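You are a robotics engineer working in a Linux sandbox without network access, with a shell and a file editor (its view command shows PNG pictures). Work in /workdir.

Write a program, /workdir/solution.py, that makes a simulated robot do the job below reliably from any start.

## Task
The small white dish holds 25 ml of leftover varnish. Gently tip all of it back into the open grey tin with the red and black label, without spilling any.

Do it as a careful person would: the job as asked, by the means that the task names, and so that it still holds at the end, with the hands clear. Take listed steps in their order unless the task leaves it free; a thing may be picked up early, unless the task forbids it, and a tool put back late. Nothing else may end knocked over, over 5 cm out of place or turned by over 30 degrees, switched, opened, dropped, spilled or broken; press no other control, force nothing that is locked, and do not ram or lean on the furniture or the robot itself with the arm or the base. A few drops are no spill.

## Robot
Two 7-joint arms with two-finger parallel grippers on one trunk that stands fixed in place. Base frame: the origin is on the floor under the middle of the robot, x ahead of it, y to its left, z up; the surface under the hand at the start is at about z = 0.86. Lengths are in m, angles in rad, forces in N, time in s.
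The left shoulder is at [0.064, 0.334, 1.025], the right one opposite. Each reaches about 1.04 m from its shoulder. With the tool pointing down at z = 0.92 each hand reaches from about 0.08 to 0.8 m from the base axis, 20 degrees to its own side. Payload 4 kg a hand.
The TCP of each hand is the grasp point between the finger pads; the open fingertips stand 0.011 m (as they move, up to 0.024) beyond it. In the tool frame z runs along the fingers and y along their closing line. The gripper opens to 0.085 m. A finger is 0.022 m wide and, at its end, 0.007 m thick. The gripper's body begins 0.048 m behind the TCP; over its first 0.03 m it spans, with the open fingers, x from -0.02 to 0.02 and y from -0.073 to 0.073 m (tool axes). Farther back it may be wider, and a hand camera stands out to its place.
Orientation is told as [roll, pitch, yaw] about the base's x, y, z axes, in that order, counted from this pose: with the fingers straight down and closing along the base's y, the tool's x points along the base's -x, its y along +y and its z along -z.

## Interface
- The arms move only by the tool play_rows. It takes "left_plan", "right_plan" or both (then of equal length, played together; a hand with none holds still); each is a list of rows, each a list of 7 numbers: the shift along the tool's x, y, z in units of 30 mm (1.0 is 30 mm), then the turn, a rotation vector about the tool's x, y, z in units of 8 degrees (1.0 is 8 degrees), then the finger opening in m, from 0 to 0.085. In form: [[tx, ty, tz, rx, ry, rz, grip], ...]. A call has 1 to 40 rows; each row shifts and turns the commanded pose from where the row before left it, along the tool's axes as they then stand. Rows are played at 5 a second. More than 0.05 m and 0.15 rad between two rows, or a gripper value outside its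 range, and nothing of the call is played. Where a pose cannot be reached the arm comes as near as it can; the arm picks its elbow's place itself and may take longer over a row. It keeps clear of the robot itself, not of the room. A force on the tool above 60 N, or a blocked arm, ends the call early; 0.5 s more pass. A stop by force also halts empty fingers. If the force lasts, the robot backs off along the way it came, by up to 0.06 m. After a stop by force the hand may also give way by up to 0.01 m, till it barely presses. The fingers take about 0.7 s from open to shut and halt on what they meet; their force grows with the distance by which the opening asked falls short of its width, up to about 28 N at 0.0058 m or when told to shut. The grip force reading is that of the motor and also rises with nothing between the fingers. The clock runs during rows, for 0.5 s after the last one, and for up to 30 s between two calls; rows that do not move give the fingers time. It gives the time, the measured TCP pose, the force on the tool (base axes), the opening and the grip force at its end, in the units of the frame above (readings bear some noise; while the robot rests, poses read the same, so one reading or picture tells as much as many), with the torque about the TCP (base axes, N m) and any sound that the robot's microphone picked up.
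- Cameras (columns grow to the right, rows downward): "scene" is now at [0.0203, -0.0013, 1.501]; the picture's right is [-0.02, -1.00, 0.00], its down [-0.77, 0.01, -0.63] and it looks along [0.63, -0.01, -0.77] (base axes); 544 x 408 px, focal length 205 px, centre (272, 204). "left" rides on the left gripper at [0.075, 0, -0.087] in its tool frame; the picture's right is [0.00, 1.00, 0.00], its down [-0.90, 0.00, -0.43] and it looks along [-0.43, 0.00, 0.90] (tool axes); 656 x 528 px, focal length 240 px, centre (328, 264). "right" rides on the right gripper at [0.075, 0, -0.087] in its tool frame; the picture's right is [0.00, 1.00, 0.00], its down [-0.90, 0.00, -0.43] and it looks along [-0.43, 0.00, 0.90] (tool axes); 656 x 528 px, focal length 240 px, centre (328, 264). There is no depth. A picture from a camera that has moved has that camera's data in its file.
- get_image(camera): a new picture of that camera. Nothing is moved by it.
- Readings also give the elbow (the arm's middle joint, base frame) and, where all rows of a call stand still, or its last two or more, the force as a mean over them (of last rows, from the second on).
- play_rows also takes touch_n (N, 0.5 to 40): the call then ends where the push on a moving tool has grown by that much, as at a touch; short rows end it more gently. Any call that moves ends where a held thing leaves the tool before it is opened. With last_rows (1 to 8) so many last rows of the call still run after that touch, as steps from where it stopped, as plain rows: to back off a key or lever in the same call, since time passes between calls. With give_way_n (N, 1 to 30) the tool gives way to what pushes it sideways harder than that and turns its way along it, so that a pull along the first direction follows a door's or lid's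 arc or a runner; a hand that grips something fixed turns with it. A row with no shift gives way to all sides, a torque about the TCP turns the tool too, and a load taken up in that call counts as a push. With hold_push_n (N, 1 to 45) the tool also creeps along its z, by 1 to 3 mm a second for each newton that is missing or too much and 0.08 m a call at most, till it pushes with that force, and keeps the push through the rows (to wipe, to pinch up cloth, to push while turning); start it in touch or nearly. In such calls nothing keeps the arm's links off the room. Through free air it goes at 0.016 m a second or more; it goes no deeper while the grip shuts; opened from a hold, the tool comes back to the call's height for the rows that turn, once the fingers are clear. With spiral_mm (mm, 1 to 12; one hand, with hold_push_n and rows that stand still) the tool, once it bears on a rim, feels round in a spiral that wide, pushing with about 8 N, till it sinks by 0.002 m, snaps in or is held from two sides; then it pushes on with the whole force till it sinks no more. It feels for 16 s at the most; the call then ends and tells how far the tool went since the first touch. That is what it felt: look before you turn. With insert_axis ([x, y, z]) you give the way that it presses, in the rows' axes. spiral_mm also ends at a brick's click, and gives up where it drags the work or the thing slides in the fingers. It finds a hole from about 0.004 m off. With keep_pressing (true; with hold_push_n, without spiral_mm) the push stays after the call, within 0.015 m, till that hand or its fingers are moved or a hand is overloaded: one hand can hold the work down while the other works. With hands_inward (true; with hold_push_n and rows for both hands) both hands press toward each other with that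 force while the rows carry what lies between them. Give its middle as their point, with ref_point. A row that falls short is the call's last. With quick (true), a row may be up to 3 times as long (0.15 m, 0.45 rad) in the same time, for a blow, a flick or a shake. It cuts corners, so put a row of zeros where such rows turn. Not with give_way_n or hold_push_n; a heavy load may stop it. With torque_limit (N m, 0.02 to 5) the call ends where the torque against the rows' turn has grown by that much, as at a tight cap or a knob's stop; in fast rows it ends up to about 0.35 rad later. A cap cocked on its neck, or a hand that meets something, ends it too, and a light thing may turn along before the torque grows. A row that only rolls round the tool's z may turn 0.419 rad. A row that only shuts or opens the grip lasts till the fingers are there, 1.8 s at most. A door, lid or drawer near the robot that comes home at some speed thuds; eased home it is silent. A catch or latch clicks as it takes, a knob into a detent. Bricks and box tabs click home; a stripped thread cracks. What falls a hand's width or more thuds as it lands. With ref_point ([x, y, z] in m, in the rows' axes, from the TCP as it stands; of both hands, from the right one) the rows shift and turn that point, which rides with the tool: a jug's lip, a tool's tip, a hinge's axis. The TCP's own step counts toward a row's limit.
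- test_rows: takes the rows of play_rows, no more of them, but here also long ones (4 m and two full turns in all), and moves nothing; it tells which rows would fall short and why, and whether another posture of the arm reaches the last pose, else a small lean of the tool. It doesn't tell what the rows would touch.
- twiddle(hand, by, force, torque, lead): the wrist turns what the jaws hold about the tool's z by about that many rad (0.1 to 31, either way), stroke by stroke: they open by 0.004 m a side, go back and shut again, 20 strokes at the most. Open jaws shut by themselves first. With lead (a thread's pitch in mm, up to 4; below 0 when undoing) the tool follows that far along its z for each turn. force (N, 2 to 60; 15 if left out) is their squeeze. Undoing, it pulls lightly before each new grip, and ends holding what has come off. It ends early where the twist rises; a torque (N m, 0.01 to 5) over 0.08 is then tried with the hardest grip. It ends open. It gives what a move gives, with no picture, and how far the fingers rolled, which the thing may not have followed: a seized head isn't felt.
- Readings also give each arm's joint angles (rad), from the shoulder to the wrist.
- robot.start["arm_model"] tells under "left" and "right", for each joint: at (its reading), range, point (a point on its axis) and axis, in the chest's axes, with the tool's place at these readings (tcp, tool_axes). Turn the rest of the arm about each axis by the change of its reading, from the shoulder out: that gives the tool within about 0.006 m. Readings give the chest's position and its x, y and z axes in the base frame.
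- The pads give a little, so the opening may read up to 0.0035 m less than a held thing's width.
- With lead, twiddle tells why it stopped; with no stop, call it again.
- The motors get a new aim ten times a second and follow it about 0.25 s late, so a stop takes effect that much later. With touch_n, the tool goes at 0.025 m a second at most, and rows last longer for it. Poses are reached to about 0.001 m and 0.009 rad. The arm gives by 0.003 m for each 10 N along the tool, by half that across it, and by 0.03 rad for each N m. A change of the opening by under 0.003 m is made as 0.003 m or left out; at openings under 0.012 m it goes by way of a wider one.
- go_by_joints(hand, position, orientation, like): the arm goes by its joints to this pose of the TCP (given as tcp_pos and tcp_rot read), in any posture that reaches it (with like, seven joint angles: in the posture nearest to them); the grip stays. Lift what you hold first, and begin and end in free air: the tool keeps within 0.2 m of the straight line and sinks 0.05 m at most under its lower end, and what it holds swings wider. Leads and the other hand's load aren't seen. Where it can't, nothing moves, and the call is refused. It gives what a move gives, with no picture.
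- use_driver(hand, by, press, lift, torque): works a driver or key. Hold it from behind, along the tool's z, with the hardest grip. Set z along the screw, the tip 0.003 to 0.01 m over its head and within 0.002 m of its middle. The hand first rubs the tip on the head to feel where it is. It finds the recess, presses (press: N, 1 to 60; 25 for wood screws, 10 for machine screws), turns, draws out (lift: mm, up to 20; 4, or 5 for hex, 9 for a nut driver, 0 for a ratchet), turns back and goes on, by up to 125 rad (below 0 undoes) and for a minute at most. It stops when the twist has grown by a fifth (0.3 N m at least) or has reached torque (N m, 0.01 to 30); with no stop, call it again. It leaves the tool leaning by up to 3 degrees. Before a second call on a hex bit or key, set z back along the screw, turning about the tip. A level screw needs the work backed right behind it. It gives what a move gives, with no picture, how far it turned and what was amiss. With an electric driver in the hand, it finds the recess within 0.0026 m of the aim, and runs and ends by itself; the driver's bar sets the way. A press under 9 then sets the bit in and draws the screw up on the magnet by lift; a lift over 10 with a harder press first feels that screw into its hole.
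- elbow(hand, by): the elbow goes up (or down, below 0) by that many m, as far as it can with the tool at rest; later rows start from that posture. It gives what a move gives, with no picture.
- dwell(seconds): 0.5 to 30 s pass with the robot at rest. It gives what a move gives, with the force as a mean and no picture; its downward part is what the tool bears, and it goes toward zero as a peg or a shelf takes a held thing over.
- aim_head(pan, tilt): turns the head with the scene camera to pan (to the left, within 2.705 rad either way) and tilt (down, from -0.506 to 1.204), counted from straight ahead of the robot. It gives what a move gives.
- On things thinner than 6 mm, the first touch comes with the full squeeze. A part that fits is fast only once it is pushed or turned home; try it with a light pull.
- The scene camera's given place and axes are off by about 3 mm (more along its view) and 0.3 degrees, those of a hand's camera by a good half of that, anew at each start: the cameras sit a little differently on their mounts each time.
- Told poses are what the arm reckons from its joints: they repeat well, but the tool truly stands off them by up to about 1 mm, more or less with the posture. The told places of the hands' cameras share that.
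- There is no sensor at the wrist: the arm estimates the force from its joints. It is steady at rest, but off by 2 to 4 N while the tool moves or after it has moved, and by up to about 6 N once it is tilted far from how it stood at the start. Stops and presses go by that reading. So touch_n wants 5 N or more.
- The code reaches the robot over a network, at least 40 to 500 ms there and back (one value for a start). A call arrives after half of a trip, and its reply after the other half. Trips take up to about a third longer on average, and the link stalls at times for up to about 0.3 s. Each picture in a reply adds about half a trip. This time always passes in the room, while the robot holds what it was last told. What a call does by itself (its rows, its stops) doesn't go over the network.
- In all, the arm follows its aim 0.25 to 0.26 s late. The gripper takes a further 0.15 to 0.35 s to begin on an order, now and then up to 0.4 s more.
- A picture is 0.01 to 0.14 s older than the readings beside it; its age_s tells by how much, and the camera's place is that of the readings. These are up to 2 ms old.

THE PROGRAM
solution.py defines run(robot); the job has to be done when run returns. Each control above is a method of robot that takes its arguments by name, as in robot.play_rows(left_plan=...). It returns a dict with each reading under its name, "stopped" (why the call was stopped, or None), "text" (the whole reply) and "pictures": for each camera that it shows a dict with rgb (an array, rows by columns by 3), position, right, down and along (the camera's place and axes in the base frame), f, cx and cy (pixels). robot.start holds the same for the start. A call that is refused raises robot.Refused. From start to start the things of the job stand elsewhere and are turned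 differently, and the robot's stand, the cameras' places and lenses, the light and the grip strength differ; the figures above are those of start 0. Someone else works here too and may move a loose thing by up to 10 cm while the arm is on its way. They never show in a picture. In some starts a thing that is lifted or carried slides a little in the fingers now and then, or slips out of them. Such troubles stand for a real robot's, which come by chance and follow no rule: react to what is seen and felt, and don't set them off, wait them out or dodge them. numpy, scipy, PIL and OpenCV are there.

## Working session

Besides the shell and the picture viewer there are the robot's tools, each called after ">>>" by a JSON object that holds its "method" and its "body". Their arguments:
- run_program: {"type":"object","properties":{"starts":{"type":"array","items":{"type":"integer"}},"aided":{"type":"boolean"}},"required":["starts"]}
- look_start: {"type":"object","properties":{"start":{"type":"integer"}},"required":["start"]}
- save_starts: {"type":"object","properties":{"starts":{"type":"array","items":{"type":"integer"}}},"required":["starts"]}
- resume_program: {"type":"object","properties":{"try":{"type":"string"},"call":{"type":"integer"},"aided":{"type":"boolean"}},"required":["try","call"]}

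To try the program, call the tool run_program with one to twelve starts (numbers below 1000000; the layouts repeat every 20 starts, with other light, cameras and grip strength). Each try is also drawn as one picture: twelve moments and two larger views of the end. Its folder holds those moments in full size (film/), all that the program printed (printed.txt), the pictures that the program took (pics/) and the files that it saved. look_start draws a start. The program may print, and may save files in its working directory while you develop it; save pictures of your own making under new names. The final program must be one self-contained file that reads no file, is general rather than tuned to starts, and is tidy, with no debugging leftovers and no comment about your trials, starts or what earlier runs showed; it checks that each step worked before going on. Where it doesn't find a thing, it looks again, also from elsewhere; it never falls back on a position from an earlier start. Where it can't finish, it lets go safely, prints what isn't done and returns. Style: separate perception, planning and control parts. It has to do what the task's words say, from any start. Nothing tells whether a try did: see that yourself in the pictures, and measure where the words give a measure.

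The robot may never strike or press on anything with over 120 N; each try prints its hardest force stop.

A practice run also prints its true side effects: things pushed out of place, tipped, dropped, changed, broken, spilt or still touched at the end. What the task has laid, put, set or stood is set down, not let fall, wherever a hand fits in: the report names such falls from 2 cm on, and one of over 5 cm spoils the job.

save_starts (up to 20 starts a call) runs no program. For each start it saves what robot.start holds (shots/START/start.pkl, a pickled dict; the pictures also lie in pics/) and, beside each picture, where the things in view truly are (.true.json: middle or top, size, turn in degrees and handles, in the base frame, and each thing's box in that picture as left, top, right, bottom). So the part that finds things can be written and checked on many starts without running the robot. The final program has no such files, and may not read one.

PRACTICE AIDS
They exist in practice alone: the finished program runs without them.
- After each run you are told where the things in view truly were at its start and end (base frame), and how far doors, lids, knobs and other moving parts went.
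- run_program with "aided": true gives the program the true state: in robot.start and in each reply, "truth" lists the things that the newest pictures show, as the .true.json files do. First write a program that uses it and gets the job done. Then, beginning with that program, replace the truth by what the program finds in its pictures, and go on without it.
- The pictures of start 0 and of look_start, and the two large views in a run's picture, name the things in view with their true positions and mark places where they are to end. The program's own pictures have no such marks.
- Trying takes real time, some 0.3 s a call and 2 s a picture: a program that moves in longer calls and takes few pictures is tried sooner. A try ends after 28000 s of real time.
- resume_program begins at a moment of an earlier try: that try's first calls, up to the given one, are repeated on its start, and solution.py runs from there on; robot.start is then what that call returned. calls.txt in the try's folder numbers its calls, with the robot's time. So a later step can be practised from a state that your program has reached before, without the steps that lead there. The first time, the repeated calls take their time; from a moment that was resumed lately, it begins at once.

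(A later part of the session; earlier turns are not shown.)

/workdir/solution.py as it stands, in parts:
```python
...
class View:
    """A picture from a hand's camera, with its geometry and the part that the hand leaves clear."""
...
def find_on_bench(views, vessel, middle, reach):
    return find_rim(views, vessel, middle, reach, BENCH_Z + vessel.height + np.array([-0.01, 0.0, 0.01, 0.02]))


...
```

View /workdir/pics/b.png

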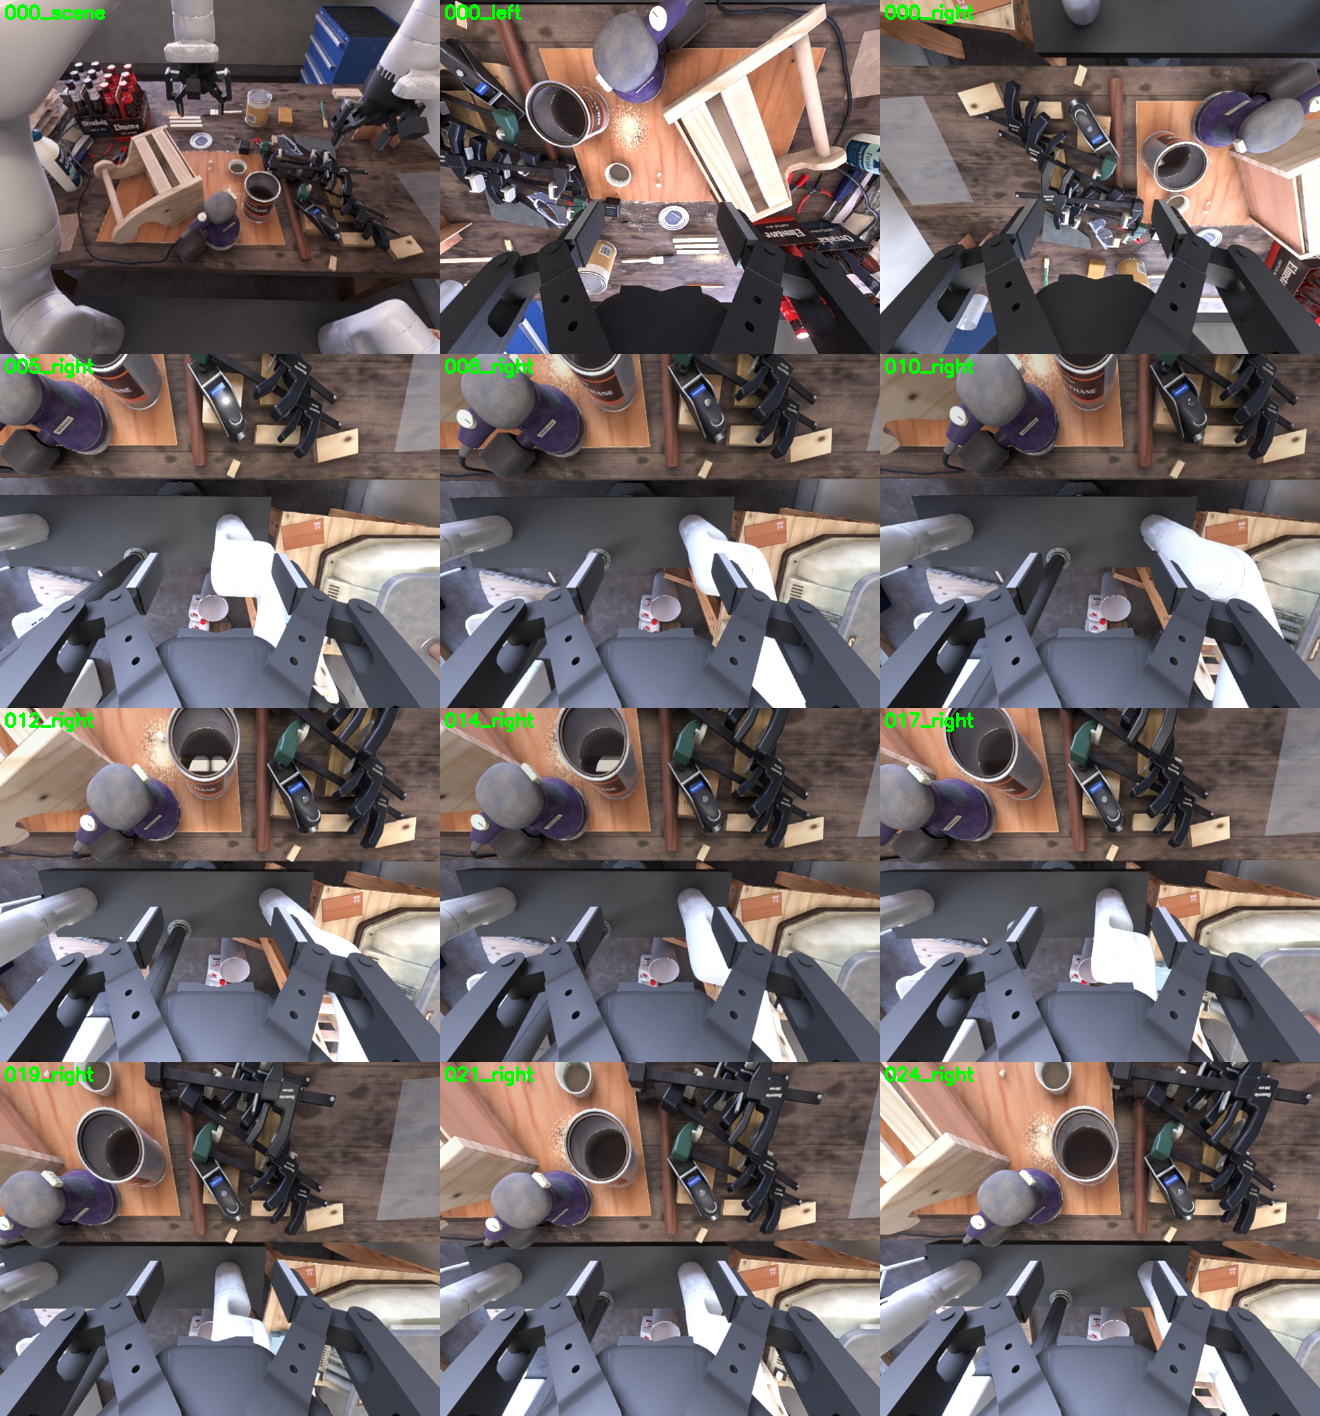

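```bash
cd /workdir && ls dev shots 2>/dev/null | head -80; cat runs/027_start20210/pics/000_right.json; cat > dev/chk_first.py <<'EOF'
import sys, glob, json, numpy as np, cv2, importlib.util
spec = importlib.util.spec_from_file_location("sol", "/workdir/solution.py"); S = importlib.util.module_from_spec(spec); sys.modules["sol"]=S; spec.loader.exec_module(S)
def load(p):
    j = json.load(open(p + ".json"))
    return j, cv2.imread(p + ".png")[..., ::-1]
if __name__ == "__main__":
    j, im = load("/workdir/runs/027_start20210/pics/000_right")
    print(j)
EOF
python3 dev/chk_first.py; grep -n "def " dev/*.py | head -60
```

```text
dev:
aided_v2.py
base.py
build.sh
clean_v1.py
fake.py
geo.py
hand.py
kin.py
pk.py
pourx.py
px.sh
sheet.py
side.py
sum.py
t_dbg.py
t_fill.py
t_held.py
t_held2.py
t_plan.py
t_rim.py
t_room.py
t_st.py
t_start.py
wrap.py

shots:
0
1
10
11
12
13
14
15
16
17
18
19
2
3
4
5
6
7
8
9
{"position": [0.2843, -0.2863, 1.2837], "right": [-0.0001, 1.0, 0.0026], "down": [0.9035, -0.0011, 0.4287], "along": [0.4287, 0.0022, -0.9034], "f": 239.7, "cx": 328.0, "cy": 264.0, "age_s": 0.029}{'position': [0.2843, -0.2863, 1.2837], 'right': [-0.0001, 1.0, 0.0026], 'down': [0.9035, -0.0011, 0.4287], 'along': [0.4287, 0.0022, -0.9034], 'f': 239.7, 'cx': 328.0, 'cy': 264.0, 'age_s': 0.029}
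dev/aided_v2.py:3:def print_(*a):
dev/aided_v2.py:7:def rot_of(rpy): return Rot.from_euler('xyz', rpy).as_matrix() @ R0
dev/aided_v2.py:8:def rpy_of(R): return Rot.from_matrix(R @ R0.T).as_euler('xyz')
dev/aided_v2.py:9:def pose(rep, h): return np.array(rep[h+'_tcp_pos']), rot_of(rep[h+'_tcp_rot'])
dev/aided_v2.py:10:def rows_through(p, R, poses, grip):
dev/aided_v2.py:16:def line(p,R,q,Q,step=0.03,turn=0.1):
dev/aided_v2.py:20:def lean_rot(az, lean):
dev/aided_v2.py:26:    def __init__(s, robot): s.r=robot; s.rep=robot.start; s.n=0; s.cmd={h:pose(s.rep,h) for h in ('left','right')}
dev/aided_v2.py:27:    def go(s,h,q,Q,grip=0.085,step=0.03,turn=0.1,**kw):
dev/aided_v2.py:30:    def path(s,h,poses,grip,**kw):
dev/aided_v2.py:39:    def test(s,h,poses,grip=0.085):
dev/aided_v2.py:42:    def play(s,h,rows,**kw):
dev/aided_v2.py:49:    def snap(s,cam,name):
dev/aided_v2.py:53:def truth(rep,name):
dev/aided_v2.py:57:def ease(n):
dev/aided_v2.py:60:def look_at(cam, target, up=np.array([0,0,1.])):
dev/aided_v2.py:66:def run(robot):
dev/aided_v2.py:68:    def log(tag,r=None):
dev/aided_v2.py:105:    def pp(th):
dev/base.py:3:def print_(*a):
dev/base.py:7:def rot_of(rpy): return Rot.from_euler('xyz', rpy).as_matrix() @ R0
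dev/base.py:8:def rpy_of(R): return Rot.from_matrix(R @ R0.T).as_euler('xyz')
dev/base.py:9:def pose(rep, h): return np.array(rep[h+'_tcp_pos']), rot_of(rep[h+'_tcp_rot'])
dev/base.py:10:def rows_through(p, R, poses, grip):
dev/base.py:16:def line(p,R,q,Q,step=0.03,turn=0.1):
dev/base.py:20:def lean_rot(az, lean):
dev/base.py:26:    def __init__(s, robot): s.r=robot; s.rep=robot.start; s.n=0; s.cmd={h:pose(s.rep,h) for h in ('left','right')}
dev/base.py:27:    def go(s,h,q,Q,grip=0.085,step=0.03,turn=0.1,**kw):
dev/base.py:30:    def path(s,h,poses,grip,**kw):
dev/base.py:39:    def test(s,h,poses,grip=0.085):
dev/base.py:42:    def play(s,h,rows,**kw):
dev/base.py:49:    def snap(s,cam,name):
dev/base.py:53:def truth(rep,name):
dev/base.py:57:def ease(n):
dev/base.py:60:def look_at(cam, target, up=np.array([0,0,1.])):
dev/chk_first.py:3:def load(p):
dev/clean_v1.py:47:    def __matmul__(self, inner):
dev/clean_v1.py:50:    def inverse(self):
dev/clean_v1.py:53:    def place(self, points):
dev/clean_v1.py:56:    def shifted(self, by):
dev/clean_v1.py:59:    def at_height(self, z):
dev/clean_v1.py:62:    def turn_to(self, other):
dev/clean_v1.py:66:    def gap_to(self, other):
dev/clean_v1.py:70:    def toward(self, other, share):
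dev/clean_v1.py:74:def turned(rotation_vector):
dev/clean_v1.py:78:def unit(vector):
dev/clean_v1.py:82:def heading(azimuth):
dev/clean_v1.py:88:def circle(count):
dev/clean_v1.py:92:def level_distance(points, place):
dev/clean_v1.py:96:def level_grid(middle, reach, cell, z):
dev/clean_v1.py:107:    def __init__(self, picture, holding=False):
dev/clean_v1.py:123:    def within_grip(self, frame):
dev/clean_v1.py:130:    def sample(self, image, points):
dev/clean_v1.py:136:    def sees(self, points):
dev/clean_v1.py:140:def ring_evidence(view, vessel, grid):
dev/clean_v1.py:147:    def at(image, offset):
dev/clean_v1.py:164:def rim_candidates(views, vessel, middle, reach, heights):
dev/clean_v1.py:178:def outline_points(view, centre, radius, window):
dev/clean_v1.py:190:def fit_rim(views, vessel, guess):
dev/clean_v1.py:203:        def misses(x):
```

```bash
cd /workdir && cat > dev/chk_first.py <<'EOF'
import sys, glob, json, numpy as np, cv2, importlib.util
from multiprocessing import Pool
path = sys.argv[1] if len(sys.argv) > 1 else "/workdir/solution.py"
spec = importlib.util.spec_from_file_location("sol", path); S = importlib.util.module_from_spec(spec); sys.modules["sol"]=S; spec.loader.exec_module(S)
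def view(p):
    j = json.load(open(p + ".json")); j["rgb"] = cv2.imread(p + ".png")[..., ::-1]
    return S.View(j)
def one(d):
    out = d.split("/")[-1].ljust(18)
    for side in ("left", "right"):
        v = view(f"{d}/pics/000_{side}")
        for ves in (S.DISH, S.TIN):
            r = S.find_on_bench([v], ves, v.position, 0.4)
            out += f" {side[0]}{ves.name[0]}:" + ("None".ljust(20) if r is None else "%6.3f %6.3f %6.3f" % tuple(r))
    return out
if __name__ == "__main__":
    seen = {}
    for d in sorted(glob.glob("/workdir/runs/*_start*")):
        seen[d.split("start")[-1]] = d
    with Pool(4) as p:
        for line in p.map(one, [d for d in seen.values() if glob.glob(d + "/pics/000_left.png")]): print(line)
EOF
nproc; time python3 dev/chk_first.py
```

```text
2
021_start0         ld:None                 lt: 0.356 -0.167  0.987 rd: 0.490 -0.115  0.911 rt: 0.356 -0.171  0.991
008_start3         ld: 0.502 -0.130  0.901 lt: 0.357 -0.174  0.985 rd:None                 rt: 0.358 -0.172  0.989
021_start6         ld: 0.481 -0.008  0.905 lt: 0.360 -0.119  0.985 rd: 0.479 -0.014  0.905 rt: 0.360 -0.119  0.985
005_start12        ld: 0.566 -0.070  0.911 lt: 0.407 -0.169  0.989 rd: 0.561 -0.080  0.914 rt: 0.405 -0.171  0.991
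005_start25        ld: 0.484 -0.010  0.906 lt: 0.354 -0.120  0.988 rd:None                 rt: 0.358 -0.119  0.987
005_start47        ld: 0.512 -0.022  0.906 lt: 0.358 -0.120  0.989 rd: 0.512 -0.032  0.905 rt: 0.361 -0.122  0.984
009_start2         ld:None                 lt: 0.358 -0.122  0.987 rd:None                 rt: 0.357 -0.123  0.987
021_start17        ld:None                 lt: 0.357 -0.120  0.986 rd:None                 rt: 0.358 -0.121  0.991
009_start9         ld: 0.528 -0.068  0.903 lt: 0.358 -0.118  0.984 rd: 0.514 -0.082  0.915 rt: 0.355 -0.120  0.990
021_start1         ld: 0.537 -0.015  0.908 lt: 0.358 -0.120  0.989 rd:None                 rt: 0.357 -0.120  0.985
021_start4         ld: 0.552 -0.015  0.911 lt: 0.407 -0.118  0.990 rd: 0.549 -0.028  0.913 rt: 0.408 -0.121  0.987
021_start5         ld:None                 lt: 0.357 -0.118  0.988 rd: 0.487 -0.022  0.903 rt: 0.358 -0.123  0.984
022_start10        ld: 0.551 -0.056  0.906 lt: 0.404 -0.123  0.987 rd: 0.539 -0.065  0.920 rt: 0.402 -0.122  0.990
022_start11        ld: 0.518 -0.049  0.901 lt: 0.358 -0.117  0.985 rd:None                 rt: 0.358 -0.119  0.984
022_start13        ld:None                 lt: 0.357 -0.122  0.987 rd: 0.483 -0.070  0.907 rt: 0.356 -0.119  0.989
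022_start14        ld: 0.525 -0.031  0.909 lt: 0.355 -0.118  0.989 rd: 0.527 -0.042  0.905 rt: 0.359 -0.120  0.983
022_start15        ld: 0.537 -0.055  0.909 lt: 0.407 -0.120  0.990 rd: 0.548 -0.056  0.896 rt: 0.405 -0.119  0.992
022_start16        ld: 0.517 -0.032  0.904 lt: 0.359 -0.119  0.987 rd:None                 rt: 0.358 -0.119  0.986
022_start18        ld: 0.491 -0.067  0.908 lt: 0.358 -0.120  0.988 rd: 0.490 -0.074  0.904 rt: 0.356 -0.119  0.988
022_start19        ld: 0.504 -0.051  0.908 lt: 0.354 -0.120  0.989 rd: 0.505 -0.059  0.908 rt: 0.355 -0.122  0.988
022_start7         ld: 0.510 -0.020  0.908 lt: 0.359 -0.118  0.988 rd: 0.511 -0.032  0.904 rt: 0.358 -0.122  0.985
022_start8         ld: 0.544 -0.030  0.906 lt: 0.407 -0.120  0.987 rd:None                 rt: 0.407 -0.123  0.991
023_start21        ld: 0.537 -0.013  0.902 lt: 0.356 -0.119  0.985 rd: 0.534 -0.022  0.909 rt: 0.359 -0.119  0.984
023_start28        ld: 0.546 -0.031  0.902 lt: 0.408 -0.119  0.984 rd:None                 rt: 0.406 -0.122  0.987
024_start22        ld: 0.498 -0.014  0.908 lt: 0.356 -0.122  0.989 rd:None                 rt: 0.359 -0.123  0.986
024_start23        ld:None                 lt: 0.354 -0.168  0.987 rd: 0.496 -0.134  0.907 rt: 0.357 -0.170  0.986
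024_start24        ld: 0.555 -0.020  0.905 lt: 0.404 -0.123  0.988 rd: 0.555 -0.025  0.911 rt: 0.407 -0.121  0.991
024_start26        ld: 0.478 -0.010  0.901 lt: 0.356 -0.121  0.985 rd: 0.474 -0.017  0.907 rt: 0.353 -0.122  0.989
025_start100       ld:None                 lt: 0.358 -0.170  0.988 rd: 0.496 -0.110  0.902 rt: 0.358 -0.168  0.985
025_start102       ld:None                 lt: 0.357 -0.120  0.987 rd: 0.499 -0.024  0.907 rt: 0.358 -0.122  0.985
025_start103       ld: 0.503 -0.131  0.899 lt: 0.359 -0.173  0.984 rd:None                 rt: 0.358 -0.174  0.988
025_start109       ld: 0.518 -0.068  0.913 lt: 0.354 -0.118  0.992 rd: 0.531 -0.074  0.898 rt: 0.360 -0.119  0.987
025_start112       ld: 0.569 -0.071  0.907 lt: 0.407 -0.169  0.988 rd: 0.555 -0.084  0.924 rt: 0.406 -0.170  0.993
025_start113       ld:None                 lt: 0.353 -0.122  0.990 rd: 0.485 -0.072  0.905 rt: 0.356 -0.122  0.989
025_start115       ld: 0.537 -0.054  0.911 lt: 0.406 -0.119  0.992 rd: 0.543 -0.064  0.906 rt: 0.407 -0.122  0.993
025_start118       ld: 0.489 -0.066  0.908 lt: 0.357 -0.120  0.988 rd: 0.485 -0.078  0.913 rt: 0.356 -0.123  0.990
026_start10008     ld: 0.543 -0.028  0.910 lt: 0.408 -0.119  0.988 rd: 0.543 -0.037  0.908 rt: 0.408 -0.121  0.987
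026_start11109     ld:None                 lt: 0.359 -0.118  0.987 rd:None                 rt: 0.358 -0.119  0.990
026_start1200      ld:None                 lt: 0.356 -0.170  0.987 rd: 0.492 -0.116  0.904 rt: 0.356 -0.172  0.988
026_start2301      ld:None                 lt: 0.356 -0.119  0.987 rd:None                 rt: 0.354 -0.120  0.987
026_start3402      ld: 0.496 -0.011  0.900 lt: 0.353 -0.120  0.983 rd: 0.500 -0.022  0.906 rt: 0.358 -0.122  0.987
026_start4503      ld: 0.496 -0.126  0.905 lt: 0.355 -0.171  0.987 rd: 0.496 -0.135  0.904 rt: 0.357 -0.171  0.987
026_start5604      ld: 0.555 -0.016  0.905 lt: 0.407 -0.120  0.986 rd:None                 rt: 0.406 -0.123  0.989
026_start6705      ld: 0.485 -0.010  0.906 lt: 0.355 -0.119  0.989 rd: 0.487 -0.019  0.907 rt: 0.357 -0.121  0.988
026_start7806      ld: 0.477 -0.008  0.906 lt: 0.356 -0.119  0.988 rd: 0.476 -0.019  0.908 rt: 0.356 -0.122  0.988
026_start8907      ld: 0.508 -0.025  0.908 lt: 0.356 -0.122  0.990 rd:None                 rt: 0.358 -0.123  0.987
027_start108018    ld: 0.496 -0.069  0.902 lt: 0.359 -0.121  0.985 rd: 0.489 -0.073  0.910 rt: 0.358 -0.119  0.991
027_start20210     ld:None                 lt: 0.406 -0.119  0.986 rd: 0.120 -0.319  0.882 rt: 0.408 -0.123  0.984
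027_start219119    ld: 0.513 -0.054  0.901 lt: 0.360 -0.122  0.981 rd: 0.512 -0.063  0.902 rt: 0.360 -0.123  0.984
027_start31311     ld: 0.516 -0.050  0.906 lt: 0.357 -0.119  0.988 rd: 0.507 -0.062  0.917 rt: 0.355 -0.122  0.991
027_start42412     ld: 0.567 -0.069  0.906 lt: 0.406 -0.168  0.987 rd: 0.560 -0.085  0.917 rt: 0.407 -0.173  0.990
027_start53513     ld: 0.488 -0.070  0.901 lt: 0.356 -0.124  0.986 rd: 0.486 -0.074  0.906 rt: 0.357 -0.121  0.986
027_start64614     ld:None                 lt: 0.356 -0.118  0.993 rd:None                 rt: 0.359 -0.120  0.986
027_start75715     ld: 0.542 -0.053  0.906 lt: 0.410 -0.118  0.988 rd: 0.535 -0.060  0.907 rt: 0.406 -0.118  0.987
027_start86816     ld:None                 lt: 0.357 -0.119  0.987 rd: 0.516 -0.040  0.907 rt: 0.361 -0.121  0.987
027_start97917     ld: 0.521 -0.019  0.910 lt: 0.360 -0.120  0.988 rd:None                 rt: 0.358 -0.118  0.989
real	0m15.569s
user	0m28.952s
sys	0m1.656s
```

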